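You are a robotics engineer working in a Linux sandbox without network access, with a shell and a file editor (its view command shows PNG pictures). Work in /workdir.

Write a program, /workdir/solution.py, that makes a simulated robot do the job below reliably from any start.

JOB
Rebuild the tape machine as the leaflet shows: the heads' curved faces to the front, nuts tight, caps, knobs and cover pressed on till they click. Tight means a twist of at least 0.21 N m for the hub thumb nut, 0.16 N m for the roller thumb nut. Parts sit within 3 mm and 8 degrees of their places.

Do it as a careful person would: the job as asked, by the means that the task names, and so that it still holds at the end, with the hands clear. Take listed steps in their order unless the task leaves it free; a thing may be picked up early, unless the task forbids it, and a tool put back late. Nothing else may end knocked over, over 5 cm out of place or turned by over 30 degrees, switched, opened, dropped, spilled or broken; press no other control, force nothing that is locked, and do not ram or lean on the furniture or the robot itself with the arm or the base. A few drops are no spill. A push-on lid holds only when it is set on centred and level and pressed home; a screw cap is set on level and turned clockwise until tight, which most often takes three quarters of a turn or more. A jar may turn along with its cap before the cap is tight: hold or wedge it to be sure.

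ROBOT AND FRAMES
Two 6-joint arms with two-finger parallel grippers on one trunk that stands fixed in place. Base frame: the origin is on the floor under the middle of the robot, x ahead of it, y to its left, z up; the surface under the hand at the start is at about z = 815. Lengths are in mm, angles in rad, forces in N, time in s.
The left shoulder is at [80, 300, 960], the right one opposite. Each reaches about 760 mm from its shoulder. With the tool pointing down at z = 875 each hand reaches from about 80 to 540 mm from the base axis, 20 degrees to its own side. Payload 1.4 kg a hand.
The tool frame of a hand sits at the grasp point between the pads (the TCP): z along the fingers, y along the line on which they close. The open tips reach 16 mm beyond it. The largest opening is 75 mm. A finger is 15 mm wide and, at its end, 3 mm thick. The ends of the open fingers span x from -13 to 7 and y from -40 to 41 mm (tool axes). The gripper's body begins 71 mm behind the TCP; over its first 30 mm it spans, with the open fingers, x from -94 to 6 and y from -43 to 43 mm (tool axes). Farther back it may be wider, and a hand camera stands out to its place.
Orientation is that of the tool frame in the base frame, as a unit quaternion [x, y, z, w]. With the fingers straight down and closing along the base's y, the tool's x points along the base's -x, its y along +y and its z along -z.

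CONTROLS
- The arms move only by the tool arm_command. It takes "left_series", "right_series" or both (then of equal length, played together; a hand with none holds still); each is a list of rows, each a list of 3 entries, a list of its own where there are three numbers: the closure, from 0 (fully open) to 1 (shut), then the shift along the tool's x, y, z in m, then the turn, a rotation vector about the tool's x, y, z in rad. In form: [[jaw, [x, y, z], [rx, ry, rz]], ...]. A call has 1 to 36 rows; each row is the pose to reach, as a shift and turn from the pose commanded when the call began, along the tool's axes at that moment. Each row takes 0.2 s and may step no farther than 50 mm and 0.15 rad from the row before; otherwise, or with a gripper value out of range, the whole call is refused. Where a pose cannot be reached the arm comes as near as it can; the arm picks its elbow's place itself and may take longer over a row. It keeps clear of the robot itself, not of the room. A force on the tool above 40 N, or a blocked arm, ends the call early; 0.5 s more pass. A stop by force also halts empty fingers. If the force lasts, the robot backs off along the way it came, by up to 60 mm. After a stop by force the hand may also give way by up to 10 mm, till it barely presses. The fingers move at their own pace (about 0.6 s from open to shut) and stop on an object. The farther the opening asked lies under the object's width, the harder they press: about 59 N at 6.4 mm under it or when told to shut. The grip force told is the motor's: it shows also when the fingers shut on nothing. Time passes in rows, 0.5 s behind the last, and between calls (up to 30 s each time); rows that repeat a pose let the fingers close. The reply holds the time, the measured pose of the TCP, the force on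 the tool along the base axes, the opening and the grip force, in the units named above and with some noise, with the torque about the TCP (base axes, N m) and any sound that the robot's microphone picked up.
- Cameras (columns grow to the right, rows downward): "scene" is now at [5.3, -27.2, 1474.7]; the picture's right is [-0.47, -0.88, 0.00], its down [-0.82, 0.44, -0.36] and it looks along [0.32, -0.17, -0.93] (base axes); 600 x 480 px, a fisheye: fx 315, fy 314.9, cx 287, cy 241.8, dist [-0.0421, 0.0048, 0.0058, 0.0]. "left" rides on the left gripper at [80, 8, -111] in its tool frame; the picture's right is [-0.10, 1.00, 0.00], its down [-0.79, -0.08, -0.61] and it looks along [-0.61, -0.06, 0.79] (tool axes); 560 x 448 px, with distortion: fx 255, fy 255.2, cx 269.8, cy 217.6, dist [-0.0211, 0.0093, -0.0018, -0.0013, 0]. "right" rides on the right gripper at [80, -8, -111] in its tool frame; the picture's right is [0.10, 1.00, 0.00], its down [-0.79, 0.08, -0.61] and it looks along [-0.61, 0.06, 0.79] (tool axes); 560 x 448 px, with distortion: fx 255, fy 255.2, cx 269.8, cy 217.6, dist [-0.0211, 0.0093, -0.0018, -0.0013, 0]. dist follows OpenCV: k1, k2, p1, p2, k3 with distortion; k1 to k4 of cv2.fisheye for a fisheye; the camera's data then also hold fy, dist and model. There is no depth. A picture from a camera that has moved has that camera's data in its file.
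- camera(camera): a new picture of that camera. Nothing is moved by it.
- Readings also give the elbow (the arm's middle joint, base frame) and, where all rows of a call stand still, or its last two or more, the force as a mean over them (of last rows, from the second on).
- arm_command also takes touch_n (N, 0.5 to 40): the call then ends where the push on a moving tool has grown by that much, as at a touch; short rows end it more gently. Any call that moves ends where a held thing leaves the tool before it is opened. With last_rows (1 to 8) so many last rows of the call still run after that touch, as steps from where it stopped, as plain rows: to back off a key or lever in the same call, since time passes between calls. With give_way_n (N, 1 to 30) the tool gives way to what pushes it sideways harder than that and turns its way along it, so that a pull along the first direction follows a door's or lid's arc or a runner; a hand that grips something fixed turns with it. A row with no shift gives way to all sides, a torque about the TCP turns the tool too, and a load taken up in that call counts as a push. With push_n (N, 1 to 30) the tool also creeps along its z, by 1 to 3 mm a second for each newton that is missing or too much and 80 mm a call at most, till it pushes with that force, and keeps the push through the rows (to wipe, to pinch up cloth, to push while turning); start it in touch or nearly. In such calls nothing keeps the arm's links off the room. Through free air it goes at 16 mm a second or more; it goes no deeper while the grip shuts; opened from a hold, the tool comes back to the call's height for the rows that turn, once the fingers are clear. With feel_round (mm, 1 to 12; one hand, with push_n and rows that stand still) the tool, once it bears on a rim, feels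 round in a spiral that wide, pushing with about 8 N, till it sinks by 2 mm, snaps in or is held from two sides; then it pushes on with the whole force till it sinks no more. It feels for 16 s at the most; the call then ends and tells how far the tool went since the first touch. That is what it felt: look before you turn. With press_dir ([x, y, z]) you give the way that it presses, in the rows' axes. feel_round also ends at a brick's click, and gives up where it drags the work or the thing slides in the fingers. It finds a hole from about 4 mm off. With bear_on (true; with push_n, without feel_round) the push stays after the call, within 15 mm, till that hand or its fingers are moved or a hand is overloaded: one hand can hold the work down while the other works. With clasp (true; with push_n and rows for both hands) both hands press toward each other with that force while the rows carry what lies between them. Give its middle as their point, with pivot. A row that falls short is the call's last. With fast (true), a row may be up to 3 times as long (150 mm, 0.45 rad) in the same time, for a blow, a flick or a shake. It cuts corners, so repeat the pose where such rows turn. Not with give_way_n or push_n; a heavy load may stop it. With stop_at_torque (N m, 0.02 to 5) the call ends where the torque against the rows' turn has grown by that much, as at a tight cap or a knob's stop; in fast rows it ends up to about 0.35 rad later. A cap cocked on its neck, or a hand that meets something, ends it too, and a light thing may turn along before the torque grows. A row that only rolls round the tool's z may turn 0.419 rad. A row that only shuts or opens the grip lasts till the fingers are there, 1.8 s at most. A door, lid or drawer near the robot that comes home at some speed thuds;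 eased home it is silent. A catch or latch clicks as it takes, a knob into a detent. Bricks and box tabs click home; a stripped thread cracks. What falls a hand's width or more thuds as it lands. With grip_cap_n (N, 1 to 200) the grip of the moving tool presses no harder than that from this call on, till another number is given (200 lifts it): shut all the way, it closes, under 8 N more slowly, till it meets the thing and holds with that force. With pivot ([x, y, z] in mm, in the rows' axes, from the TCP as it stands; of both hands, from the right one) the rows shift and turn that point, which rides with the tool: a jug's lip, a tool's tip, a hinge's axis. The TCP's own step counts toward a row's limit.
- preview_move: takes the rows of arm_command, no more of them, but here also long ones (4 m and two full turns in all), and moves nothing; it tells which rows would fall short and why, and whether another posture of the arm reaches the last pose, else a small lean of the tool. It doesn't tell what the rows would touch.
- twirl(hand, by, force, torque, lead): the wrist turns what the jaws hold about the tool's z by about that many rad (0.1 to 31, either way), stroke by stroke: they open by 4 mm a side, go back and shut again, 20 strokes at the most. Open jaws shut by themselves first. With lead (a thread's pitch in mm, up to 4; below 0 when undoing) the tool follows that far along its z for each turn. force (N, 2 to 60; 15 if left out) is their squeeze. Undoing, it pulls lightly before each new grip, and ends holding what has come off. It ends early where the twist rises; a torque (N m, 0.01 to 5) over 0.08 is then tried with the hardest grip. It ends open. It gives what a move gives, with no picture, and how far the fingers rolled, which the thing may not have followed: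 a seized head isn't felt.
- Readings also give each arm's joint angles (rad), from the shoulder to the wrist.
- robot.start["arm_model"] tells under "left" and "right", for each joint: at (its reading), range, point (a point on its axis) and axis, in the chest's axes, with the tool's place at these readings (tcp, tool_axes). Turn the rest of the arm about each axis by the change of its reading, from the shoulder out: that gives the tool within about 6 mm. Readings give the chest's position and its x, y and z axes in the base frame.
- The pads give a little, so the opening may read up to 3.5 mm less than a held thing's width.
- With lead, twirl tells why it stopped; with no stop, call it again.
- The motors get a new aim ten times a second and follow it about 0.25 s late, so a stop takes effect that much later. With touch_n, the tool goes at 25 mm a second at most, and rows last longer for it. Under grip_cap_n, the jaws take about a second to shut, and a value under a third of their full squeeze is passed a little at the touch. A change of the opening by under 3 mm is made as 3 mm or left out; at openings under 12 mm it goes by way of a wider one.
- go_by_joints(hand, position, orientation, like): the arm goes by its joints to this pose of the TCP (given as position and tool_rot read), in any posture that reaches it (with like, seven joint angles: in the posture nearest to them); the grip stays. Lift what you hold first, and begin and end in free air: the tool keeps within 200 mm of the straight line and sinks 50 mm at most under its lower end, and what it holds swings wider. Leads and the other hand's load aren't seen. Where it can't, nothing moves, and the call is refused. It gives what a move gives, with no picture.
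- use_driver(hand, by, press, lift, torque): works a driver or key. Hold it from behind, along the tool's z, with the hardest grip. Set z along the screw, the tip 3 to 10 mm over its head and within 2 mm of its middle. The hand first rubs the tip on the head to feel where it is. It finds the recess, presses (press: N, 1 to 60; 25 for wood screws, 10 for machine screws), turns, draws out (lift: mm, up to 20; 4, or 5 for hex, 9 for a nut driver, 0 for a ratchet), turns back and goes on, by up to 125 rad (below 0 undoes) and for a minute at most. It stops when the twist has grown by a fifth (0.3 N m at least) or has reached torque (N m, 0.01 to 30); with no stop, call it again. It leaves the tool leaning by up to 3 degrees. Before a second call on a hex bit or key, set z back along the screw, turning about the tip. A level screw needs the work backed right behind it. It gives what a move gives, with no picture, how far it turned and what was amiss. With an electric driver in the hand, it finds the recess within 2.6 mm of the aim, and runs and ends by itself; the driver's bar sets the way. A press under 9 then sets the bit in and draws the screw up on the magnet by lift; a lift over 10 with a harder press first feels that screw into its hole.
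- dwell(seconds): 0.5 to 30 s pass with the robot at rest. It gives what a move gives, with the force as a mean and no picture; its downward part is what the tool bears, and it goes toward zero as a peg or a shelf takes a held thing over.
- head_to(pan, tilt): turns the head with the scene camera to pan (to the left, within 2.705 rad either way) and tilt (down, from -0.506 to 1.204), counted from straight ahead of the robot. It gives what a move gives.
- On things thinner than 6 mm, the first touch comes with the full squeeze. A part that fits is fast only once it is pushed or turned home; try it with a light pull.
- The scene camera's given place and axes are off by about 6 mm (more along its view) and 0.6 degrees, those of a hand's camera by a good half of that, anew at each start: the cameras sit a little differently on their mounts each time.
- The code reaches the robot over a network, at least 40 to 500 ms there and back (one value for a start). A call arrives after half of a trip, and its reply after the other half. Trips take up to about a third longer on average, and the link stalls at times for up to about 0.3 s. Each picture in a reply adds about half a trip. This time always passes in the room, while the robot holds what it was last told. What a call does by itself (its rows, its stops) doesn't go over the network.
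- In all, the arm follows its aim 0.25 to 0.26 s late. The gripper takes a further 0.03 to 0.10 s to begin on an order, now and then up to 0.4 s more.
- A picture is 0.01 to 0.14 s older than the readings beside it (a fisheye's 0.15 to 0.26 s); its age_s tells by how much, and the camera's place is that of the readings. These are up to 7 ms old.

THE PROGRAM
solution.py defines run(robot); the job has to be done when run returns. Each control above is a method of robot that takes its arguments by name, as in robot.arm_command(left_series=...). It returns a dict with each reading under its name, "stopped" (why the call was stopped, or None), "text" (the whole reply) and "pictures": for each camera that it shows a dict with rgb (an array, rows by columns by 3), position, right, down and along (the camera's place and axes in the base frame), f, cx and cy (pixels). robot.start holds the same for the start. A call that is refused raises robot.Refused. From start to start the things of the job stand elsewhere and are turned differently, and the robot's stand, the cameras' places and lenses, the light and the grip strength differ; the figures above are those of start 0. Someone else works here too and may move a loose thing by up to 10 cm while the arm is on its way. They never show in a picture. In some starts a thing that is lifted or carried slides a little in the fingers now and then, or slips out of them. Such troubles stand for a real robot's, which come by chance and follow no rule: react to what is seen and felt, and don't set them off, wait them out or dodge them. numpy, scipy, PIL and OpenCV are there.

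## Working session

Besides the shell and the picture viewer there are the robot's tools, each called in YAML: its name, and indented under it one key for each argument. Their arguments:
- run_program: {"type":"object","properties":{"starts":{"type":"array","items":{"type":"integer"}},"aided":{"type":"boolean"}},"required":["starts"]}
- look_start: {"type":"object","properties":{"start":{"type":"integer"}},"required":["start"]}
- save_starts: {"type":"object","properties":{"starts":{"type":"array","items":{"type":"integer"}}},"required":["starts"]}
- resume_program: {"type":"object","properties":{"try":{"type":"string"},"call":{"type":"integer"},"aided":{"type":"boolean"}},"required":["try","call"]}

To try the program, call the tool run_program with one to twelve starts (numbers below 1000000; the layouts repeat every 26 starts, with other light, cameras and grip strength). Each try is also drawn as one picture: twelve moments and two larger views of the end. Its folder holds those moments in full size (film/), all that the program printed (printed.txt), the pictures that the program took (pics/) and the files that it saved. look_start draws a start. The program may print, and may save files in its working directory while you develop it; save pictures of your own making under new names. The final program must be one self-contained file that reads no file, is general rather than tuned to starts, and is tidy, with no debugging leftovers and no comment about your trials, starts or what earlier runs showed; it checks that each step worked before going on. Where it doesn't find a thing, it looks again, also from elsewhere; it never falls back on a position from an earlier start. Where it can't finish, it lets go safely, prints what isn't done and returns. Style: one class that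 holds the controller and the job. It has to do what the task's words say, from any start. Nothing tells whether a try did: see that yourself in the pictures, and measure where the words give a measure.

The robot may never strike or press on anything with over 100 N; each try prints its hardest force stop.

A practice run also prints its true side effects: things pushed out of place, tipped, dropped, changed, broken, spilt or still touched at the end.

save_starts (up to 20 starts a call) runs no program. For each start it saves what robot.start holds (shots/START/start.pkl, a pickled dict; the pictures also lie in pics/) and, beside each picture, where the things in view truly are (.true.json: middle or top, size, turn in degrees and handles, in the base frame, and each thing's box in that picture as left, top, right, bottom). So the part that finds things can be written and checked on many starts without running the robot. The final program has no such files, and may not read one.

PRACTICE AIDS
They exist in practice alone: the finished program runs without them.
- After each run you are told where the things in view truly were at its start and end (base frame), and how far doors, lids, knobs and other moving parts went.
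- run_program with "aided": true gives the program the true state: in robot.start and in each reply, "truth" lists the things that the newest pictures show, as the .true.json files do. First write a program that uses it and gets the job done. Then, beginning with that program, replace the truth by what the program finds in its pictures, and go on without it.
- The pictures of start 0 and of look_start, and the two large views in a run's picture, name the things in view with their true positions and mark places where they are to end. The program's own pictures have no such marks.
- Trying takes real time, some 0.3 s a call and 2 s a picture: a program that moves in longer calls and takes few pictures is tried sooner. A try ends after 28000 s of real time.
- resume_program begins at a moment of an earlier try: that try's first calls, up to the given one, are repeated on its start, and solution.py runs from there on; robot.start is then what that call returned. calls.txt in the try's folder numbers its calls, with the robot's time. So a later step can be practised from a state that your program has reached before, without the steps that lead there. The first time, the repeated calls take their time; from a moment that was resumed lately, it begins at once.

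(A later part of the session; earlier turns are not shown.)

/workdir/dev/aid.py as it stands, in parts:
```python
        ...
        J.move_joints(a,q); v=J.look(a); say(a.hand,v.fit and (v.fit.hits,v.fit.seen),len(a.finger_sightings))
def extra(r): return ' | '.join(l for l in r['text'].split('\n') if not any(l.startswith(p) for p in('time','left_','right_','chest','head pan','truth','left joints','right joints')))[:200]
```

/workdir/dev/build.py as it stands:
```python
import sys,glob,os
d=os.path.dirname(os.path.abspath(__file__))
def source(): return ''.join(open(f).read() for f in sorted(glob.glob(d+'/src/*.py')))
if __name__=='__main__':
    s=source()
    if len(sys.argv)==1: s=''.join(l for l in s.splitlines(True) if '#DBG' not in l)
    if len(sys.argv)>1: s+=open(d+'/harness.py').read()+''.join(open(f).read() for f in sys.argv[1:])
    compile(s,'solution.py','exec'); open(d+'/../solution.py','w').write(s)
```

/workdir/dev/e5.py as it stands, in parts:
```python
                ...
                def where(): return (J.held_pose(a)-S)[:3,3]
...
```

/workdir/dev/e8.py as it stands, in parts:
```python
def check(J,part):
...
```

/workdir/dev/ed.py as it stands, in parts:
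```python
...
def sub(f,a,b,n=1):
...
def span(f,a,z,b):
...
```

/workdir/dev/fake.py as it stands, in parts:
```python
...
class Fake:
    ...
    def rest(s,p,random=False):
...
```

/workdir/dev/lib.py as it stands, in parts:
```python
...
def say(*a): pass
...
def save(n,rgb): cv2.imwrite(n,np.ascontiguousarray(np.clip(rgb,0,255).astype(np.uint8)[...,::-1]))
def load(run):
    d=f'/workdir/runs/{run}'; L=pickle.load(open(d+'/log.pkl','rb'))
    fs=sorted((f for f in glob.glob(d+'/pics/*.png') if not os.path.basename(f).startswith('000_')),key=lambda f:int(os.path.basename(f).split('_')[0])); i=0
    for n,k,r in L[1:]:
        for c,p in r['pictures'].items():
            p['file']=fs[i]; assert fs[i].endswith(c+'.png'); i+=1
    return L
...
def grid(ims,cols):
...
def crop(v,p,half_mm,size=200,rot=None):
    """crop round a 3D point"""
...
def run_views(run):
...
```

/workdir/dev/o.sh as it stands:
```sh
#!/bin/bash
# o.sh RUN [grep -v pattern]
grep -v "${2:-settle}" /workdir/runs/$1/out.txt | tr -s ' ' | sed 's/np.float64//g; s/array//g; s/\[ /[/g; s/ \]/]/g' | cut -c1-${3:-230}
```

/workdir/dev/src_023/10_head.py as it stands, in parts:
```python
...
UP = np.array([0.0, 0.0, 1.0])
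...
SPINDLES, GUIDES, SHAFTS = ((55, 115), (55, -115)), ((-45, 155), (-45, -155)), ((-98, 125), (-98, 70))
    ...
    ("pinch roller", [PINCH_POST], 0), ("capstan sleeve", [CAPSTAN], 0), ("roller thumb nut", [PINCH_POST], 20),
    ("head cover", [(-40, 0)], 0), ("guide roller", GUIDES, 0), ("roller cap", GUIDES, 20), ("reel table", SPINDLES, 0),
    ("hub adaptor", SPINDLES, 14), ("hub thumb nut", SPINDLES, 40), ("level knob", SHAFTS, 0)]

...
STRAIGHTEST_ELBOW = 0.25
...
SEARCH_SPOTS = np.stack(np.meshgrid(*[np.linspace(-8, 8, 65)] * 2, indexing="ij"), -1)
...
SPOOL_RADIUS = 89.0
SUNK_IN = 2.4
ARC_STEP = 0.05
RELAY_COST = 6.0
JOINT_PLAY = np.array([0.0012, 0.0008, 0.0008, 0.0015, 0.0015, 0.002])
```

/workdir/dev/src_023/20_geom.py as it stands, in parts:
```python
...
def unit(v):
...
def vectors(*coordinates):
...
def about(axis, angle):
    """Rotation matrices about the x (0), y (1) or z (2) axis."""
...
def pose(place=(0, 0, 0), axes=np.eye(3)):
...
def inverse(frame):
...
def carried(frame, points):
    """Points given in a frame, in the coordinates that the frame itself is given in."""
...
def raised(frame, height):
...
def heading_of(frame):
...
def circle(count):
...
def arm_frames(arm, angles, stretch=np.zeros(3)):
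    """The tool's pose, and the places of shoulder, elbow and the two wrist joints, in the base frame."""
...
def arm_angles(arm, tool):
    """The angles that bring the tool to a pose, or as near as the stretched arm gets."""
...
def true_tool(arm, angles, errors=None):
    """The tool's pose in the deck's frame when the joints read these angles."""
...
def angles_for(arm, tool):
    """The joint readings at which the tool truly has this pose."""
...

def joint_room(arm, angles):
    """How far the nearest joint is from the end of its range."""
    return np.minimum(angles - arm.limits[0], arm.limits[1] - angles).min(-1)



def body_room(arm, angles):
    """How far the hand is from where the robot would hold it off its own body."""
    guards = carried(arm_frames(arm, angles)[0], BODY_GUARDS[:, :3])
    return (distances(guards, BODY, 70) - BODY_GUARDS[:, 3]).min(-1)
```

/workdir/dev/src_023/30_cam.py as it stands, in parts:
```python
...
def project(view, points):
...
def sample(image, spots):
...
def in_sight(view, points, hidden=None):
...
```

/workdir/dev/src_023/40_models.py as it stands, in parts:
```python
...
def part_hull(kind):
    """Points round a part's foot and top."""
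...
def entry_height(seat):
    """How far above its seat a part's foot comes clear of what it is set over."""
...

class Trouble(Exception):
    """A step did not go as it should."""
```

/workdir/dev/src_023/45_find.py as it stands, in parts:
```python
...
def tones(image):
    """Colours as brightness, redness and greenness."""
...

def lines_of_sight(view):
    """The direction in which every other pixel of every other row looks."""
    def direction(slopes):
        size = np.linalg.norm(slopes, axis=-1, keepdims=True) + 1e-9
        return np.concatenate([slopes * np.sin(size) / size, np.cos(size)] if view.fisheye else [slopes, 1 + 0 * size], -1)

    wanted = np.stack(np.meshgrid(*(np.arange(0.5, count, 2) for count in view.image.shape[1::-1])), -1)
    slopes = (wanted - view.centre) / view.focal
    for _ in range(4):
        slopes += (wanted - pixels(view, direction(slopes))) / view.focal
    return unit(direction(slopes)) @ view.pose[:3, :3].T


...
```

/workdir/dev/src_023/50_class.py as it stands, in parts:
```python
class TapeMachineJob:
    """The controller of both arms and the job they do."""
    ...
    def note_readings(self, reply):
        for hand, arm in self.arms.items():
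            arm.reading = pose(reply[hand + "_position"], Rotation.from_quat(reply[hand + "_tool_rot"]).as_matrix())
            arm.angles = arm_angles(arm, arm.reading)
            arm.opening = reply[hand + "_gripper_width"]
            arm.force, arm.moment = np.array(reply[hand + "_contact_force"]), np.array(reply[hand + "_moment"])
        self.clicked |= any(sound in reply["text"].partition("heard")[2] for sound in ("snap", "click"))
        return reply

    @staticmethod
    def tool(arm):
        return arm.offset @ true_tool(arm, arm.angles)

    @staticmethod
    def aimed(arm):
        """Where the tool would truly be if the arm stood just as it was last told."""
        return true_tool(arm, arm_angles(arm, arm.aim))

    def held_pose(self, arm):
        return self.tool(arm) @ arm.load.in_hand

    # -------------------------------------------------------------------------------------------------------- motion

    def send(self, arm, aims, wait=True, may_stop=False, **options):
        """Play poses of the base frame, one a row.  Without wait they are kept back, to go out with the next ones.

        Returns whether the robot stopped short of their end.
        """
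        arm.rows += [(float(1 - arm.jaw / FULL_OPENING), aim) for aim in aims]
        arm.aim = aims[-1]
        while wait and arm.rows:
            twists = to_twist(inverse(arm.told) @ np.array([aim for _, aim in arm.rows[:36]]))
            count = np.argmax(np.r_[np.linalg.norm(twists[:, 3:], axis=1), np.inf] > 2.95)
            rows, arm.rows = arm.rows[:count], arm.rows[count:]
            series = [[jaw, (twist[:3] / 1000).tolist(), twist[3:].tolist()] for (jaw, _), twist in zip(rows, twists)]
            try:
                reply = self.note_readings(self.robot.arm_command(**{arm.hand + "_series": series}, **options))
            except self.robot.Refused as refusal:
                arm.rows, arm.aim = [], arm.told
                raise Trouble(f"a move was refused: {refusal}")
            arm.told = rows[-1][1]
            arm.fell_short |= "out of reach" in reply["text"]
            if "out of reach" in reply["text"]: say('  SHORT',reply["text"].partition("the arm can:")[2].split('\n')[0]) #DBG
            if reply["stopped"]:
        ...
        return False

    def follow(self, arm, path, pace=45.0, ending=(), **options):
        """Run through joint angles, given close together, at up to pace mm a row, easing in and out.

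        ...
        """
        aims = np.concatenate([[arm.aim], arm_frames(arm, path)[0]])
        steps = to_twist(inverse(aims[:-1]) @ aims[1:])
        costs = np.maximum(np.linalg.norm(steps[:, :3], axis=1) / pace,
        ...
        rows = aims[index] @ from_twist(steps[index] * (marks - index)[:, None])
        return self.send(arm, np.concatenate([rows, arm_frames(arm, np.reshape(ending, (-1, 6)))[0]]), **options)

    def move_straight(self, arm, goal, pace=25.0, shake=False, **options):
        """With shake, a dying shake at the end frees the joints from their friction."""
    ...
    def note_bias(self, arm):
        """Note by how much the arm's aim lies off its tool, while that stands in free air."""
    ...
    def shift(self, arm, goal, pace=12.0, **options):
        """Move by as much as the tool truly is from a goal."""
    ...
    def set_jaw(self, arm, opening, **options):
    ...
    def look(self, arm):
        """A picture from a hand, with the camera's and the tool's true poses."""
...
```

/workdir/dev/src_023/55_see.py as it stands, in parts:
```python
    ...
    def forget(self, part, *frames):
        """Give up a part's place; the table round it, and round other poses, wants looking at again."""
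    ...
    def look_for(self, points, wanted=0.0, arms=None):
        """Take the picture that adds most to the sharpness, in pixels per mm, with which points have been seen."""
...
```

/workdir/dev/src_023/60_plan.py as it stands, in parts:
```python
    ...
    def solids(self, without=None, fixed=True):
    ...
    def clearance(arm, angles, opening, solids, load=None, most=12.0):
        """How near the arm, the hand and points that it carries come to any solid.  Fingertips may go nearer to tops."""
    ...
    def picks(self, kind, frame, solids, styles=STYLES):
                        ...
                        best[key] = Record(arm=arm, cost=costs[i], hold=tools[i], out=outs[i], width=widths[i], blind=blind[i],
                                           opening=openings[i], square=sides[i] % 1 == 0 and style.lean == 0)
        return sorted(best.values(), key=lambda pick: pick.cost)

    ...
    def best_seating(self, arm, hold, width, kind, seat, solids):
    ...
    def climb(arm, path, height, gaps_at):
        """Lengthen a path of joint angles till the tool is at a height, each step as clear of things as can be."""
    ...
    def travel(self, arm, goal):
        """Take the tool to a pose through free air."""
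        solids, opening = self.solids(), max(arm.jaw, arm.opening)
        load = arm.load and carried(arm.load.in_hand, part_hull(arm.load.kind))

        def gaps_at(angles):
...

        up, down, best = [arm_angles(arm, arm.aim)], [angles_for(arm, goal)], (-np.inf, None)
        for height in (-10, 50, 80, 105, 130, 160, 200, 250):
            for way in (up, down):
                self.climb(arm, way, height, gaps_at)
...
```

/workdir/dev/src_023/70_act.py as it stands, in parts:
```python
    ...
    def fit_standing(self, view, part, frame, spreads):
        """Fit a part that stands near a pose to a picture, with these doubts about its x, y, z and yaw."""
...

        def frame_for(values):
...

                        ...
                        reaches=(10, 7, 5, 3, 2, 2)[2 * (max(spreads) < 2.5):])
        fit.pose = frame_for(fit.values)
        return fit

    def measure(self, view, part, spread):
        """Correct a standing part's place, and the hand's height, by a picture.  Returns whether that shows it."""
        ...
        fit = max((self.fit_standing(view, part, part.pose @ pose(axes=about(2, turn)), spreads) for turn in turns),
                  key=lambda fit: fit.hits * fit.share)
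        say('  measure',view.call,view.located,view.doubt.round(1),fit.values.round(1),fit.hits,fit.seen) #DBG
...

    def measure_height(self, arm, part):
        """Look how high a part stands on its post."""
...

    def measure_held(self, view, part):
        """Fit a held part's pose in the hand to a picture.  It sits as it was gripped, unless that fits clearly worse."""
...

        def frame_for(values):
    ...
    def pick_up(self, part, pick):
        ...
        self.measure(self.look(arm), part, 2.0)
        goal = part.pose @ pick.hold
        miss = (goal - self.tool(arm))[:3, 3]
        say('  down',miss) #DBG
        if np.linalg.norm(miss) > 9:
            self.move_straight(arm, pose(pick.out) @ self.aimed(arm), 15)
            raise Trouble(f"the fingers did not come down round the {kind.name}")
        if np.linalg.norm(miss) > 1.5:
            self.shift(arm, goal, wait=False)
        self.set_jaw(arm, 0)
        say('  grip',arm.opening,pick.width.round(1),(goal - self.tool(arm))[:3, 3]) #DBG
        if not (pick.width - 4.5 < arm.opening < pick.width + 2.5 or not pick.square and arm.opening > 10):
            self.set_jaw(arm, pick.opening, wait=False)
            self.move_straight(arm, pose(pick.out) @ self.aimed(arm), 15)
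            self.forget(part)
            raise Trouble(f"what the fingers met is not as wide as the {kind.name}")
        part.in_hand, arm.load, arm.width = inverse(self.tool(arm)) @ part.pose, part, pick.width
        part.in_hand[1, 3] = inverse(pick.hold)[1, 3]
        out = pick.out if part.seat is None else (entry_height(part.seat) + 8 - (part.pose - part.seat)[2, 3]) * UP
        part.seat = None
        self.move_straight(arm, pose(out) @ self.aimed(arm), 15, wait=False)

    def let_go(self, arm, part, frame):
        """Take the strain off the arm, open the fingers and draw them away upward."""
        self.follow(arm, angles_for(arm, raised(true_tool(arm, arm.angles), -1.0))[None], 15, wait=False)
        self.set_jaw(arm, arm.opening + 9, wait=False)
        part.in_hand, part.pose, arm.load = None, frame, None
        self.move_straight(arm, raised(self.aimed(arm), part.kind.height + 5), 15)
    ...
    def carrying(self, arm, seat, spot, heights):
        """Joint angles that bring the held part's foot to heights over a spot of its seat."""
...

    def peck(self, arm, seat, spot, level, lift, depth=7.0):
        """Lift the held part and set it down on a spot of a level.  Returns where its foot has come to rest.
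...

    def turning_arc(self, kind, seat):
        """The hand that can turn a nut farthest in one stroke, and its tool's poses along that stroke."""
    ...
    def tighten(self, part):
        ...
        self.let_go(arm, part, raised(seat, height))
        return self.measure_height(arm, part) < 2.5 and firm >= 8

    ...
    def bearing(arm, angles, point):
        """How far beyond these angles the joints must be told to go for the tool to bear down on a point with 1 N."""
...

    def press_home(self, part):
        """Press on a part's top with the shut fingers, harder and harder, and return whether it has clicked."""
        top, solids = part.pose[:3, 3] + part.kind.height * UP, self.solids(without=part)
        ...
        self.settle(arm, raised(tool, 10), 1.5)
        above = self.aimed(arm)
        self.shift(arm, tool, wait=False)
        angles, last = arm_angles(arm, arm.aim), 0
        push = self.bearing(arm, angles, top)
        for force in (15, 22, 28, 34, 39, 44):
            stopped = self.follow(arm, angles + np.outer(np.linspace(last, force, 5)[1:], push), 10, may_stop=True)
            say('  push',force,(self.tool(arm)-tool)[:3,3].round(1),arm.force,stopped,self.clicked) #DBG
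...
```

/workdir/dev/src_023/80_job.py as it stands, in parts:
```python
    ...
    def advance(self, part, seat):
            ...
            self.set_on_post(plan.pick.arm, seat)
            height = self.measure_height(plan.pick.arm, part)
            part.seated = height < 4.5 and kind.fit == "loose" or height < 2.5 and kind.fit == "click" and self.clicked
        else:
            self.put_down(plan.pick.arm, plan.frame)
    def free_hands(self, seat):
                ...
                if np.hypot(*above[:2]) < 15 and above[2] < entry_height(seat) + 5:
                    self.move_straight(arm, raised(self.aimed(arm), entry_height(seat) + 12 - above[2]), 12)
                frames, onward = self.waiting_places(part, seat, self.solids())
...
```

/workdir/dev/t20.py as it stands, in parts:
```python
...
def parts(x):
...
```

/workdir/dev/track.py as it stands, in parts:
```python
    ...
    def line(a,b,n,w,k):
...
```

```bash
cd /workdir/dev; OMP_NUM_THREADS=1 python3 - <<'E'
import pickle,re,collections,glob
from lib import *
exec(open('aid.py').read())
C=collections.Counter(); ex={}
for d in sorted(glob.glob('/workdir/runs/023_start*')):
    L=pickle.load(open(d+'/log.pkl','rb'))
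    for i,(n,k,r) in enumerate(L):
        if n!='arm_command': continue
        e=' | '.join(l for l in r['text'].split('\n') if not any(l.startswith(p) for p in('time','left_','right_','chest','head pan','truth','left joints','right joints')))
        key=re.sub(r'-?[\d.]+','N',e)[:150]; C[key]+=1; ex[key]=(d[-2:],i,e[:330])
for k,c in C.most_common(14): print(c,ex[k])
E
```

```text
4433 ('t8', 767, '')
1291 ('14', 657, 'stops so far: 1, the hardest at 41 N')
31 ('t8', 701, 'heard: snap')
13 ('14', 514, 'heard: snap | stops so far: 1, the hardest at 41 N')
12 ('t8', 236, 'stopped in row 14 (right hand): the torque grew by the amount asked; the commanded pose is now the measured one')
5 ('t8', 577, 'stopped in row 18 (left hand): the torque grew by the amount asked; the commanded pose is now the measured one')
4 ('14', 285, 'stops so far: 1, the hardest at 41 N | stopped in row 3 (right hand): the force on the tool passed its limit at 41 N (the readings are from after the stop); the commanded pose is now the measured one')
1 ('11', 365, 'heard: snap | stops so far: 1, the hardest at 40 N | stopped in row 4 (right hand): the force on the tool passed its limit at 40 N (the readings are from after the stop); the commanded pose is now the measured one')
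1 ('11', 418, 'stops so far: 1, the hardest at 40 N | stopped in row 7 (right hand): the held thing left the tool; the commanded pose is now the measured one')
1 ('13', 216, 'stops so far: 1, the hardest at 49 N | stopped in row 21 (right hand): the torque grew by the amount asked; the commanded pose is now the measured one')
1 ('t4', 406, 'heard: thud | stopped in row 10 (right hand): the held thing left the tool; the commanded pose is now the measured one')
```

```bash
cd /workdir/dev; ./o.sh 023_start14 'turn\|settle\|peck\|held\|home' 170 | sed -n '/== reel table/,/== hub adaptor/p' | head -50; OMP_NUM_THREADS=1 python3 - <<'E'
from lib import *
L=pickle.load(open('/workdir/runs/023_start14/log.pkl','rb'))
class R: start=L[0][2]
J=TapeMachineJob(R)
for i,(n,k,r) in enumerate(L):
    J.note_readings(r)
    if r.get('stopped') and 'limit' in r['stopped']:
        for j in (i-1,i):
            J.note_readings(L[j][2]); a=J.arms['right']; print(j,a.angles,a.force,L[j][2]['right_joint angles'])
E
```

```text
== reel table 712.6 295 [175. -179.] False ('right', (15.1), (23.3), 'pitch', (0.5), 'blind')
 measure 296 True [0.2 0.3 0.4] [1.3 0.3 -0. -0. -0.] 136 151
 measure 298 False [1.6 1.8 1.9] [0.9 2.7 -0.3 0. -0.] 66 68
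 measure 302 False [1.7 1.8 1.9] [-0.1 -0.1 0.4 0. 0.] 62 64
 down [-3.48 -0.3 -4.46]
 grip 54.5 56.8 [0.02 0.72 0.65]
== reel table 747.9 309 [-17. -422.] True ('right', (0.3), (1.2), 'pitch', (0.3), '')
 measure 310 False [1.5 1.6 1.2] [-1.5 -0.7 0.4 0. 0.] 139 151
 changed reel table [-18. -422.]
== reel table 750.8 311 [-18. -422.] True ('right', (0.3), (1.2), 'pitch', (0.3), '')
 measure 312 False [1.5 1.6 1.2] [-0.4 0.5 0.3 -0. 0.] 136 150
 measure 316 False [1.6 1.7 1.2] [-0.1 0.4 0.6 -0. 0.] 127 140
 down [1.56 1.06 1.09]
 grip 54.5 56.0 [-0.2 -0.53 0.01]
 IN reel table 8 sight [0.65 0.32 -0.69] across [-0.39 0.92] middle [0.87 0.42] landed [-1.26 1.32 45.99] top -1.13
 height 334 True -0.1 felt -0.1 [-0.1 0.2] 102 139 T[1. 0. 0.] 0
== reel table 802.9 335 [226. 234.] True ('left', (1.9), (4.6), 'pitch', (0.6), '')
 measure 337 False [1.7 1.9 2.3] [1.9 0.5 -1.9 0. -0.] 111 130
 measure 339 False [1.7 2. 2.3] [0.4 1.6 -0.3 0. -0.] 95 122
 down [0.21 2.27 -0.18]
 grip 55.1 56.0 [0.29 1.68 1.04]
 TROUBLE 884.9 the reel table did not go onto its post
== reel table 895.7 379 [-113. 385.] True ('left', (0.2), (1.1), 'pitch', (0.2), '')
 measure 380 False [1.5 1.5 1.] [-0.9 0.7 -0. -0. 0.] 129 151
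 changed reel table [-113. 385.]
== reel table 899.1 381 [-113. 385.] True ('left', (0.2), (1.1), 'pitch', (0.2), '')
 measure 382 False [1.5 1.5 1.] [-3.3 -0.1 0. -0. 0.] 125 150
 measure 384 False [1.8 1.6 1.1] [-0.1 0.6 0.4 0. 0.] 139 151
 down [0.66 -0.87 0.95]
 grip 55.1 56.0 [0.34 -0.86 1.58]
 IN reel table 2 sight [0.6 -0.31 -0.74] across [0.38 0.93] middle [0.77 -0.4] landed [0.48 -0.74 42.87] top -1.44
 height 393 True 53.1 felt 50.9 [0.2 -0.] 24 151 T[59. -32. 0.] 180
 height 395 True 38.1 felt 50.9 [-0.2 3.] 51 147 T[59. -32. 0.] 180
 height 397 True 21.4 felt 50.9 [-0.3 0.7] 41 167 T[59. -32. 0.] 180
 TROUBLE 930.3 the reel table is not seen on its post
 search reel table 0 1869
 search reel table 1 1203
 search reel table 2 2674
 search reel table 3 713
 search reel table 4 527
 search reel table 5 470
 search reel table 6 470
 search reel table 7 470
 search reel table 8 470
 search reel table 9 470
 search reel table 10 470
 search reel table 11 863
 search reel table 12 617
 search reel table 13 610
 search reel table 14 610Traceback (most recent call last):
  File "<stdin>", line 6, in <module>
  File "src", line 890, in note_readings
KeyError: 'left_position'
```

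```bash
cd /workdir/dev; ./o.sh 023_start14 'turn\|settle' 170 | sed -n '/== reel table 899/,/TROUBLE/p' | head -50;  ./o.sh 023_start14 'turn\|settle' 170 | grep -B12 'passed its limit' | head -40; OMP_NUM_THREADS=1 python3 - <<'E'
from lib import *
for s in (14,11,13):
  L=pickle.load(open(f'/workdir/runs/023_start{s}/log.pkl','rb'))
  class R: start=L[0][2]
  J=TapeMachineJob(R)
  for i,(n,k,r) in enumerate(L):
    if r.get('stopped') and 'limit' in r['stopped']:
        J.note_readings(r); a=J.arms['right']; print(s,i,a.angles,a.force,r['stopped'][:30],len(k['right_series']))
E
```

```text
== reel table 899.1 381 [-113. 385.] True ('left', (0.2), (1.1), 'pitch', (0.2), '')
 measure 382 False [1.5 1.5 1.] [-3.3 -0.1 0. -0. 0.] 125 150
 measure 384 False [1.8 1.6 1.1] [-0.1 0.6 0.4 0. 0.] 139 151
 down [0.66 -0.87 0.95]
 grip 55.1 56.0 [0.34 -0.86 1.58]
 held 387 True [0.5 0. 0.1] [0. -0.7 0. -0.1] 142 151
 peck [1.29 3.15] [4.31 2.47 50.56] 52.0
 peck [0.75 -0.5] [0.48 -0.74 42.87] 50.6
 IN reel table 2 sight [0.6 -0.31 -0.74] across [0.38 0.93] middle [0.77 -0.4] landed [0.48 -0.74 42.87] top -1.44
 home [0.96 0.49 38.98] [-1.2 0.4 5.2]
 peck [-0.25 -0.25] [1.97 0.26 50.95] 39.0
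 height 393 True 53.1 felt 50.9 [0.2 -0.] 24 151 T[59. -32. 0.] 180
 height 395 True 38.1 felt 50.9 [-0.2 3.] 51 147 T[59. -32. 0.] 180
 height 397 True 21.4 felt 50.9 [-0.3 0.7] 41 167 T[59. -32. 0.] 180
 TROUBLE 930.3 the reel table is not seen on its post
14 285 [ 0.43  0.74  1.03 -1.75 -0.03 -0.04] [2.4 0.2 4.3] stopped in row 3 (right hand): 3
11 365 [ 0.46  0.62  1.23 -1.79 -0.02 -0.04] [0.7 0.3 1.8] stopped in row 4 (right hand): 4
13 85 [ 1.1   0.59  1.44 -2.21  0.11  2.01] [-2.4  1.1 15.5] stopped in row 10 (right hand) 21
```

```bash
cd /workdir/dev; for s in 0 1 3 4 5 7 8 11 12 13 14 15; do ./o.sh 023_start$s 'turn\|settle' 150 | sed -n '/== head cover/,/== guide/p' | grep 'IN\|home\|push\|height' | sed 's/sight.*landed//' | cut -c1-62 | tr '\n' '|' | cut -c1-330; echo; done; grep -h -A1 ' home ' ../runs/023_*/out.txt | grep -c peck
```

```text
 IN head cover 2  [0.5 1.47 20.63] top -2.27| home [-0.44 -0.62 1.74] [-0.2 -0.3 1.5]| height 211 True 0.2 felt 1.7 [0.4 0.2] 92 100 | push 15 [1.3 -0.1 -1.2] [-1.2 -0.1 12.6] False True| height 217 True -0.5 felt 0.2 [0. 0.4] 92 111 T[1. 0. 0.] 0|

 IN head cover 2  [-1.16 1.68 21.24] top -2.07| home [2.22 0.35 1.86] [0.6 1. 1.4]| height 217 True 0.2 felt 1.9 [0. 0.1] 90 100 T[1. 0. 1.] 0| push 15 [0.8 0.4 -2.6] [0.9 -0.5 15.9] False True| height 223 True -0.7 felt 0.2 [0. 0.3] 110 111 T[1. 0. 0.] 0|

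 IN head cover 2  [-0.17 -0.95 14.24] top -1.18| home [-0.19 2.89 1.29] [5.4 2.9 4.7]| height 319 True 0.3 felt 1.3 [-0.5 0.1] 85 100 | push 15 [-2.4 -1.7 -4.5] [3.2 3.3 14.5] False True| height 326 True -0.5 felt 0.3 [-0. 0.3] 122 131 |

 IN head cover 2  [-1.06 -0.6 16.1] top -1.16| home [0.95 2.37 1.26] [2.9 1. 4.]| height 195 True 0.2 felt 1.3 [-0.6 0.1] 88 100 | push 15 [-3.2 -1. -2.7] [1.8 0.6 13.8] False False| push 22 [-4.5 -2.8 -5.7] [1. 0.2 20.6] False False| push 28 [-5.6 -3.7 -8.9] [-2.1 -0.7 24.1] False True| height 204 True -0.7 felt 0.2 [-0.1 0.2] 

 IN head cover 4  [-0.78 0.96 24.14] top -1.02| home [0.26 -1.06 4.97] [1.1 0.5 0.9]| home [1.56 -0.79 3.59] [-0.6 0.2 4.4]| height 262 True 1.1 felt 3.6 [-0.5 -0.2] 81 100 T[1. 0. 1.] 0| push 15 [-0.5 -0.4 0.1] [1.3 -1.3 15.2] False False| push 22 [-0.6 -0.3 -0.5] [1. -1.1 21.3] False False| push 28 [-0.2 0.6 -1.7] [-1.8 -0.3 2

 IN head cover 2  [-0.38 0.45 20.63] top -1.53| home [0.42 -0.67 1.6] [-1. 0.1 1.8]| height 225 True 0.7 felt 1.6 [-0.2 0.2] 90 100 | push 15 [-0.3 -1.2 -1.3] [1.3 1.5 16.1] False False| push 22 [-1.3 -1.3 -2.8] [-1.2 -1.4 20.3] False True| height 233 True -0.8 felt 0.7 [-0. 0.2] 114 128 |

 IN head cover 2  [-0.79 0.52 19.31] top -1.42| home [0.45 1.43 1.53] [0.5 0.8 2.4]| height 253 True 0.4 felt 1.5 [-0. 0.2] 84 100 T[1. 0. 1.] 0| push 15 [-0.2 -0.2 -2.2] [1. 1.5 14.3] False False| push 22 [-0.5 -0.4 -4.8] [-4.1 -3.2 18.] False True| height 260 True -0.7 felt 0.4 [0. 0.2] 120 129 |

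 IN head cover 2  [-0.43 0.22 19.01] top -1.24| home [0.29 1.16 1.92] [5.1 5.7 2.5]| height 276 True 0.7 felt 1.9 [-0. 0.2] 84 100 | push 15 [-0.8 -0.5 -1.4] [1.1 1.8 15.3] False False| push 22 [-1.3 -0.6 -2.1] [0. 0.3 21.6] False False| push 28 [-2.6 -2.3 -5.1] [1.4 0.2 26.7] False True| height 285 True -0.8 felt 0.7 [-0.1 0.1]

 IN head cover 6  [-0.56 0.56 18.57] top -6.67| home [0.99 0.51 8.02] [-3.9 -5.9 0.1]| home [2.49 1.08 5.93] [1.3 0.6 3.8]| height 285 True 0.1 felt 5.9 [-0.2 0.1] 96 100 | push 15 [0.6 0.3 -0.4] [1.1 1.1 14.8] False False| push 22 [0. 1. -2.4] [-1.2 -0.4 20.6] False True| height 292 True -0.6 felt 0.1 [-0.1 0.2] 99 106 |

 IN head cover 2  [-0.01 0.16 21.71] top -1.15| home [-0.24 -1.34 2.01] [-4.7 1.9 -1.3]| height 249 True 0.7 felt 2.0 [-0.4 -0.1] 84 100 | push 15 [0.9 -0.5 0.1] [-1. 0.4 15.8] False False| push 22 [0.9 -0.2 -0.2] [0.3 0.5 21.] False False| push 28 [0.4 -0.3 -1.6] [-0.5 -0.8 25.7] False True| height 258 True -0.7 felt 0.7 [-0. -

 IN head cover 2  [-0.28 1.13 20.29] top -1.29| home [-0.67 0.86 2.1] [2.1 1.7 2.7]| height 195 True 0.8 felt 2.1 [-0.2 -0.2] 78 100 T[1. 0. 1.] 0| push 15 [-1.7 -1.3 -2.9] [2.1 1.1 13.6] False False| push 22 [-2.2 -1.4 -5.3] [1.9 2.3 19.9] False True| height 201 True -0.7 felt 0.8 [-0. 0.1] 120 131 |

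 IN head cover 2  [-0.35 -0.04 21.82] top -1.44| home [-0.34 0.99 3.35] [-0.6 -1.5 0.6]| height 259 True 0.7 felt 3.3 [0. -0.3] 86 100 | push 15 [-0.4 0.4 -1.1] [0.6 1.1 15.3] False False| push 22 [-1.2 0.1 -2.] [-0.6 -0.5 20.] False False| push 28 [-3.1 -0.2 -5.3] [0.2 -0.4 27.] False True| height 268 True -0.7 felt 0.7 [-0.1 0

31
```

```bash
cd /workdir/dev; cat > p.py <<'E'
from ed import *
f='src/70_act.py'
# ---- head yaw by colour
sub('src/45_find.py','''def lines_of_sight(view):''','''def face_contrast(view, kind, frame):
    """How well a head's steel face stands out from its coloured top where a pose has it; the same for other parts."""
    if not kind.name.endswith("head"):
        return 0.3
    spots = project(view, carried(frame, vectors(np.array([[-8.0], [3.0]]), np.linspace(-4, 4, 5), kind.height).reshape(-1, 3)))
    face, top = tones(sample(view.image, spots)).reshape(2, -1, 3).mean(1)[:, 1:]
    return min(np.linalg.norm(face - top), 0.3)


def lines_of_sight(view):''')
sub(f,'''        fit.pose = frame_for(fit.values)
        return fit
''','''        fit.pose = frame_for(fit.values)
        fit.merit = fit.hits * fit.share * (0.3 + face_contrast(view, kind, fit.pose))
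        return fit
''')
sub(f,'''                  key=lambda fit: fit.hits * fit.share)''','''                  key=lambda fit: fit.merit)''')
span(f,'    def measure_height(','    def measure_held(','''    def sits_home(self, arm, part):
        """Look how a part stands on its post, and return whether that is as it should."""
        kind, seat = part.kind, part.seat
        yaws = np.arange(4) * np.pi / 2 if kind.name.endswith("head") else [0.0]
        starts = seat @ pose(np.outer(np.arange(0, entry_height(seat) + 3, 3), UP)[:, None], about(2, yaws)).reshape(-1, 4, 4)
        for attempt in range(3):
            view = self.look_for(part.pose[None, :3, 3] + kind.height * UP, arms=[arm]) if attempt else self.look(arm)
            fit = max((self.fit_standing(view, part, start, (0.5, 0.5, 2, 0.03)) for start in starts), key=lambda fit: fit.merit)
            height = (fit.pose - seat)[2, 3]
            say('  height',view.call,view.located,height.round(1),'felt',(part.pose-seat)[2,3].round(1),fit.values[:2].round(1),heading_of(fit.pose).round(2),fit.hits,fit.seen,self.check(part)) #DBG
            if fit.share > 0.55 and fit.hits >= 25:
                part.pose = pose((*seat[:2, 3], fit.pose[2, 3]), fit.pose[:3, :3])
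                return height < {"loose": 4.5, "click": 3.5, "screw": 2.5}[kind.fit] and abs(heading_of(fit.pose)) < 0.5
        self.forget(part)
        raise Trouble(f"the {kind.name} is not seen on its post")

''')
span(f,'''        goal = part.pose @ pick.hold
        miss =''','    def let_go(','''        goal = part.pose @ pick.hold
        say('  down',(goal - self.tool(arm))[:3, 3]) #DBG
        if 7 < self.distance_to(arm, goal) < 14:
            self.shift(arm, goal)
        if self.distance_to(arm, goal) > 7:
            self.move_straight(arm, pose(pick.out) @ self.relaxed(arm), 15)
            raise Trouble(f"the fingers did not come down round the {kind.name}")
        if self.distance_to(arm, goal) > 1.5:
            self.shift(arm, goal, wait=False)
        self.set_jaw(arm, 0)
        say('  grip',arm.opening,pick.width.round(1),(goal - self.tool(arm))[:3, 3]) #DBG
        if not (-4.5 - 4 * abs(pick.shift) < arm.opening - pick.width < 2.5 or not pick.square and arm.opening > 10):
            self.set_jaw(arm, pick.opening, wait=False)
            self.move_straight(arm, pose(pick.out) @ self.aimed(arm), 15)
            self.forget(part)
            raise Trouble(f"what the fingers met is not as wide as the {kind.name}")
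        part.in_hand, arm.load, arm.width = inverse(self.tool(arm)) @ part.pose, part, pick.width
        part.in_hand[1, 3] = inverse(pick.hold)[1, 3]
        way = angles_for(arm, pose(np.outer((0.3, 0.6, 1), pick.out)) @ goal)
        if part.seat is not None:
            self.move_straight(arm, raised(self.aimed(arm), entry_height(part.seat) + 14 - (part.pose - part.seat)[2, 3]), 15, wait=False)
        elif self.clearance(arm, way, arm.opening, self.solids(), self.load_points(arm)).min() > 1:
            self.move_straight(arm, pose(pick.out) @ self.aimed(arm), 15, wait=False)
        part.seat = None

''')
sub(f,'''        self.follow(arm, angles_for(arm, raised(true_tool(arm, arm.angles), -1.0))[None], 15, wait=False)
''','''        self.move_straight(arm, raised(self.relaxed(arm), -1.0), 15, wait=False)
''')
span(f,'    def peck(','    def turning_arc(','''    def peck(self, arm, seat, touches, spot, level, lift):
        """Lift the held part, set it down on a spot of a level, and add to the touches where its foot has come to rest.

        Each joint comes from the same side every time, so that its friction leaves much the same lag, which is
        allowed for from then on.
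        """
        path = self.carrying(arm, seat, spot, level + np.r_[lift, np.linspace(lift / 2, -PECK_DEPTH, 5)])
        path[0] -= 0.0015 * lift * np.where(path[-1] < path[0] - 0.002, -1, 1)
        clear = max(0, level + lift / 2 - (inverse(arm.bias) @ self.aimed(arm) @ arm.load.in_hand - seat)[2, 3])
        self.follow(arm, np.array([angles_for(arm, raised(self.aimed(arm), clear)), path[0]]), 25, path[1:])
        landed = (self.held_pose(arm) - seat)[:3, 3]
        arm.bias = pose((*np.clip(spot - landed[:2], -3.5, 3.5) / (1.2 + len(touches) ** 0.7), 0)) @ arm.bias
        touches.append(landed)
        say('  peck',np.array(spot),landed,round(level,1),arm.force[2]) #DBG

    def seek_hole(self, arm, seat, touches, middle, doubt, lift, tries):
        """Peck at the likeliest spots till the held part sinks in.  Each touch on top rules out the spot where it was."""
        offsets = SEARCH_SPOTS - middle
        for _ in range(tries):
            chances = (1 + np.einsum("xyi,ij,xyj->xy", offsets, np.linalg.inv(doubt), offsets) / 4) ** -3
            top = top_level(touches)
            for touch in touches:
                near = np.exp(-(np.linalg.norm(SEARCH_SPOTS - touch[:2], axis=2) / 1.2) ** 4)
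                chances *= 0.02 + near if touch[2] < top - SUNK_IN else 1 - 0.9 * near
            self.peck(arm, seat, touches, SEARCH_SPOTS.reshape(-1, 2)[np.argmax(gaussian_filter(chances, 3.5))], top, lift)
            if touches[-1][2] < top - SUNK_IN:
                return True
        return False

    def thread_on(self, arm, seat, attempt):
        """Feel for the post with the held part, and return whether it has gone on.

        The first touch is made beside the post's middle, to feel its height.  The camera judges distance worst: what
        the height was out by moves the guess along its line of sight, and the doubt is longest along that line.
        """
        part, entry, touches, error = arm.load, entry_height(seat), [], 0.0
        view = self.look(arm)
        fit = self.measure_held(view, part)
        if fit.share < 0.45:
            raise Trouble(f"the {part.kind.name} does not sit well in the fingers")
        part.in_hand, sight = fit.in_hand, unit((view.tool @ fit.in_hand - view.pose)[:3, 3])
        self.note_bias(arm)
        self.peck(arm, seat, touches, 6 * (np.array([1, 0]) if part.kind.box else (-1) ** attempt * unit(view.tool[:2, 1])), entry, 9)
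        if touches[0][2] > entry - 6.5:
            middle = sight[:2] * (0.25 + 0.49 * (entry - touches[0][2])) / max(np.hypot(*sight[:2]), 0.5)
            doubt = (0.8 ** 2 * np.eye(2) + 0.7 ** 2 * np.outer(sight[:2], sight[:2])) * (1 + attempt)
            if not self.seek_hole(arm, seat, touches, middle, doubt, 9, 11):
                return False
            error = top_level(touches) - entry
            say('  IN',part.kind.name,len(touches),'sight',sight,'across',unit(view.tool[:2,1]),'middle',middle,'landed',touches[-1],'top',round(error,2)) #DBG
        elif np.hypot(*touches[0][:2]) > 3.5:
            return False
        correction = pose((*-touches[-1][:2] * (part.kind.name != "head cover"), -error))
        part.in_hand = inverse(self.tool(arm)) @ correction @ self.held_pose(arm)
        return True

    def slide_down(self, arm, seat):
        """Take the held part down its post; where it catches on a shoulder, feel for the way over that.

        Returns the height that it has got to.
        """
        landed = (self.held_pose(arm) - seat)[:3, 3] * UP
        for _ in range(5):
            aim = max(landed[2] - 26, -8)
            self.follow(arm, self.carrying(arm, seat, landed[:2] / 2, np.array([aim])), 6)
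            landed = (self.held_pose(arm) - seat)[:3, 3]
            say('  home',landed,arm.force) #DBG
            if landed[2] > max(aim + 7, 11):
                touches = [landed]
                found = self.seek_hole(arm, seat, touches, np.zeros(2), np.eye(2), 3, 6)
                landed = touches[-1]
                if not found:
                    break
            elif aim < -4:
                break
        return landed[2]

    def set_on_post(self, arm, seat):
        """Carry the held part to its seat and leave it there, as far down as it goes.  Caps and knobs are pressed on."""
        part, kind, entry = arm.load, arm.load.kind, entry_height(seat)
        frame = self.best_seating(arm, inverse(part.in_hand), arm.width, kind, seat, self.solids()).frame
        self.clicked = False
        for attempt in range(3):
            self.travel(arm, raised(frame @ inverse(part.in_hand), entry + 12))
            if self.thread_on(arm, frame, attempt) and (kind.fit == "screw" or self.slide_down(arm, frame) < entry - 5):
                break
            self.move_straight(arm, raised(self.relaxed(arm), entry + 22 - (self.held_pose(arm) - seat)[2, 3]), 15, wait=False)
        else:
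            raise Trouble(f"the {kind.name} did not go onto its post")
        part.seat, frame = seat, raised(frame, (self.held_pose(arm) - seat)[2, 3])
        if kind.fit == "click" and not kind.box:
            self.bear_down(arm, frame[:3, 3] + kind.height / 2 * UP, np.inf)
        self.let_go(arm, part, frame)

''')
sub(f,'''        return self.measure_height(arm, part) < 2.5 and firm >= 8''','''        return self.sits_home(arm, part) and firm >= 8''')
sub(f,'''    def press_home(self, part):
        """Press on a part's top with the shut fingers, harder and harder, and return whether it has clicked."""''','''    def bear_down(self, arm, point, leeway):
        """Press down on a point, harder and harder, till it clicks or the tool has slid by the leeway; then ease off."""
        angles, start, last = arm_angles(arm, arm.aim), self.aimed(arm), 0
        push = self.bearing(arm, angles, point)
        for force in (13, 20, 26, 31, 36, 41, 46):
            stopped = self.follow(arm, angles + np.outer(np.linspace(last, force, 5)[1:], push), 10, may_stop=True)
            last, slid = force, np.linalg.norm((self.tool(arm) - inverse(arm.bias) @ start)[:2, 3])
            say('  push',force,(self.tool(arm)-inverse(arm.bias)@start)[:3,3].round(1),arm.force,stopped,self.clicked) #DBG
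            if self.clicked or stopped or slid > leeway:
                break
        self.follow(arm, np.linspace(arm_angles(arm, arm.aim), arm.angles, 8)[1:], 25)

    def press_home(self, part):
        """Press on a part's top with the shut fingers, and return whether it has clicked."""''')
span(f,'''        above = self.aimed(arm)
''',None,'''        self.shift(arm, tool, wait=False)
        self.bear_down(arm, top, (part.kind.box or [part.kind.radius])[0] - 3)
        self.move_straight(arm, raised(self.relaxed(arm), 30), 15)
        return self.sits_home(arm, part) and self.clicked
''')
sub('src/40_models.py','''class Trouble(Exception):''','''def top_level(touches):
    """The height of the touches that have not sunk in."""
    heights = np.array(touches)[:, 2]
    return np.median(heights[heights > heights.max() - SUNK_IN])


class Trouble(Exception):''')
sub('src/10_head.py','SUNK_IN = 2.4\n','SUNK_IN = 2.4\nPECK_DEPTH = 14.0\n')
sub('src/10_head.py','("roller cap", GUIDES, 20)','("roller cap", GUIDES, 21)')
sub('src/10_head.py','("level knob", SHAFTS, 0)','("level knob", SHAFTS, 2)')
f='src/50_class.py'
sub(f,'''    def held_pose(self, arm):
        return self.tool(arm) @ arm.load.in_hand
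''','''    @staticmethod
    def relaxed(arm):
        """The pose to ask for to take all strain off the arm."""
        return true_tool(arm, arm.angles)

    def distance_to(self, arm, goal):
        return np.linalg.norm((goal - self.tool(arm))[:3, 3])

    def held_pose(self, arm):
        return self.tool(arm) @ arm.load.in_hand

    @staticmethod
    def load_points(arm):
        return arm.load and carried(arm.load.in_hand, part_hull(arm.load.kind))
''')
sub(f,'arm_frames(arm, path)[0]])\n        steps','arm_frames(arm, within_reach(arm, path))[0]])\n        steps')
sub(f,'arm_frames(arm, np.reshape(ending, (-1, 6)))[0]','arm_frames(arm, within_reach(arm, np.reshape(ending, (-1, 6))))[0]')
f='src/20_geom.py'
span(f,'def joint_room(','def body_room(','''def joint_room(arm, angles):
    """How far the nearest joint is from the end of its range.  A stretched elbow counts by the reach that it has left."""
    return np.minimum(np.minimum(angles - arm.limits[0], arm.limits[1] - angles).min(-1),
                      0.8 * (angles[..., 2] ** 2 - STRAIGHTEST_ELBOW ** 2))


def within_reach(arm, angles):
    bent = np.maximum(STRAIGHTEST_ELBOW - angles[..., 2:3], 0)
    return np.clip(angles + bent * (0, -0.49, 1, -0.51, 0, 0), *arm.limits)


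''')
f='src/60_plan.py'
sub(f,'''        solids, opening = self.solids(), max(arm.jaw, arm.opening)
        load = arm.load and carried(arm.load.in_hand, part_hull(arm.load.kind))
''','''        solids, opening, load = self.solids(), max(arm.jaw, arm.opening), self.load_points(arm)
''')
sub(f,'''        for height in (-10, 50, 80, 105, 130, 160, 200, 250):
''','''        self.climb(arm, down, goal[2, 3] + 12, gaps_at)
        for height in (-10, 50, 80, 105, 130, 160, 200, 250):
''')
sub(f,'''"""Take the tool to a pose through free air."""''','''"""Take the tool to a pose through free air.  It comes from above, which leaves the joints the same lag each time."""''')
sub(f,'opening=openings[i], square','opening=openings[i], shift=style.shift, square')
f='src/80_job.py'
sub(f,'''            height = self.measure_height(plan.pick.arm, part)
            part.seated = height < 4.5 and kind.fit == "loose" or height < 2.5 and kind.fit == "click" and self.clicked
''','''            part.seated = self.sits_home(plan.pick.arm, part) and (kind.fit == "loose" or kind.fit == "click" and self.clicked)
''')
sub(f,'raised(self.aimed(arm), entry_height(seat) + 12 - above[2])','raised(self.relaxed(arm), entry_height(seat) + 20 - above[2])')
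E
python3 p.py; grep -n "entry_height\|seat\[2, 3\] == 0" src/40_models.py; cat > t47.py <<'E'
from lib import *
ims=[]
for s in (0,3,12,15):
    V=run_views(f'023_start{s}')
    for p in ((135,-120,-70),(135,120,-70)):
        c=[(np.linalg.norm(v.pose[:3,3]-p),i) for i,v in V.items() if v.hand and v.located and v.pose[0,3]>135 and in_sight(v,np.array([p],float))[0]]
        for d,i in sorted(c)[:1]:
            im,f=crop(V[i],np.array(p,float),60,330); im=np.ascontiguousarray((255*(im.clip(0,255)/255)**.55).astype(np.uint8))
            for x in (125,135,145):
                for y in range(-160,161,10):
                    q=f(np.array([[x,y,-75.]]))[0]; cv2.circle(im,(int(q[0]),int(q[1])),1,(255,0,255) if y%50 else (0,255,0),-1)
            cv2.putText(im,f'{s} {i} {V[i].pose[:3,3].round()}',(2,11),0,.4,(255,255,0),1); ims.append(im)
save('m.png',grid(ims,4)); print(len(ims))
E
OMP_NUM_THREADS=1 python3 t47.py
```

```text
207:def entry_height(seat):
209:    if np.abs(seat[:2, 3] - (-40, 0)).max() < 1 and seat[2, 3] == 0:Traceback (most recent call last):
  File "/workdir/dev/t47.py", line 13, in <module>
    save('m.png',grid(ims,4)); print(len(ims))
                 ~~~~^^^^^^^
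  File "/workdir/dev/lib.py", line 29, in grid
    H=max(i.shape[0] for i in ims);W=max(i.shape[1] for i in ims)
ValueError: max() iterable argument is empty
```

```bash
cd /workdir/dev; cat > t47.py <<'E'
from lib import *
ims=[];C=[]
for s in (0,1,3,4,8,11,12,14,15):
    V=run_views(f'023_start{s}')
    for p in ((133,-120,-70),(133,120,-70)):
        c=[(np.linalg.norm(v.pose[:3,3]-p)-2*v.pose[0,3],i) for i,v in V.items() if v.hand and v.pose[0,3]>125 and abs(v.pose[1,3])<330 and in_sight(v,np.array([p],float))[0]]
        for d,i in sorted(c)[:1]:
            im,f=crop(V[i],np.array(p,float),60,300); im=np.ascontiguousarray((255*(im.clip(0,255)/255)**.55).astype(np.uint8))
            for x in (125,135,145):
                for y in range(-160,161,10):
                    q=f(np.array([[x,y,-75.]]))[0]; cv2.circle(im,(int(q[0]),int(q[1])),1,(255,0,255) if y%50 else (0,255,0),-1)
            cv2.putText(im,f'{s} {i} {V[i].located} {V[i].pose[:3,3].round()}',(2,11),0,.4,(255,255,0),1); C.append((d,im))
    del V
ims=[im for d,im in sorted(C,key=lambda c:c[0])[:8]]
save('m.png',grid(ims,4)); print(len(C))
E
OMP_NUM_THREADS=1 python3 t47.py
```

```text
3
```

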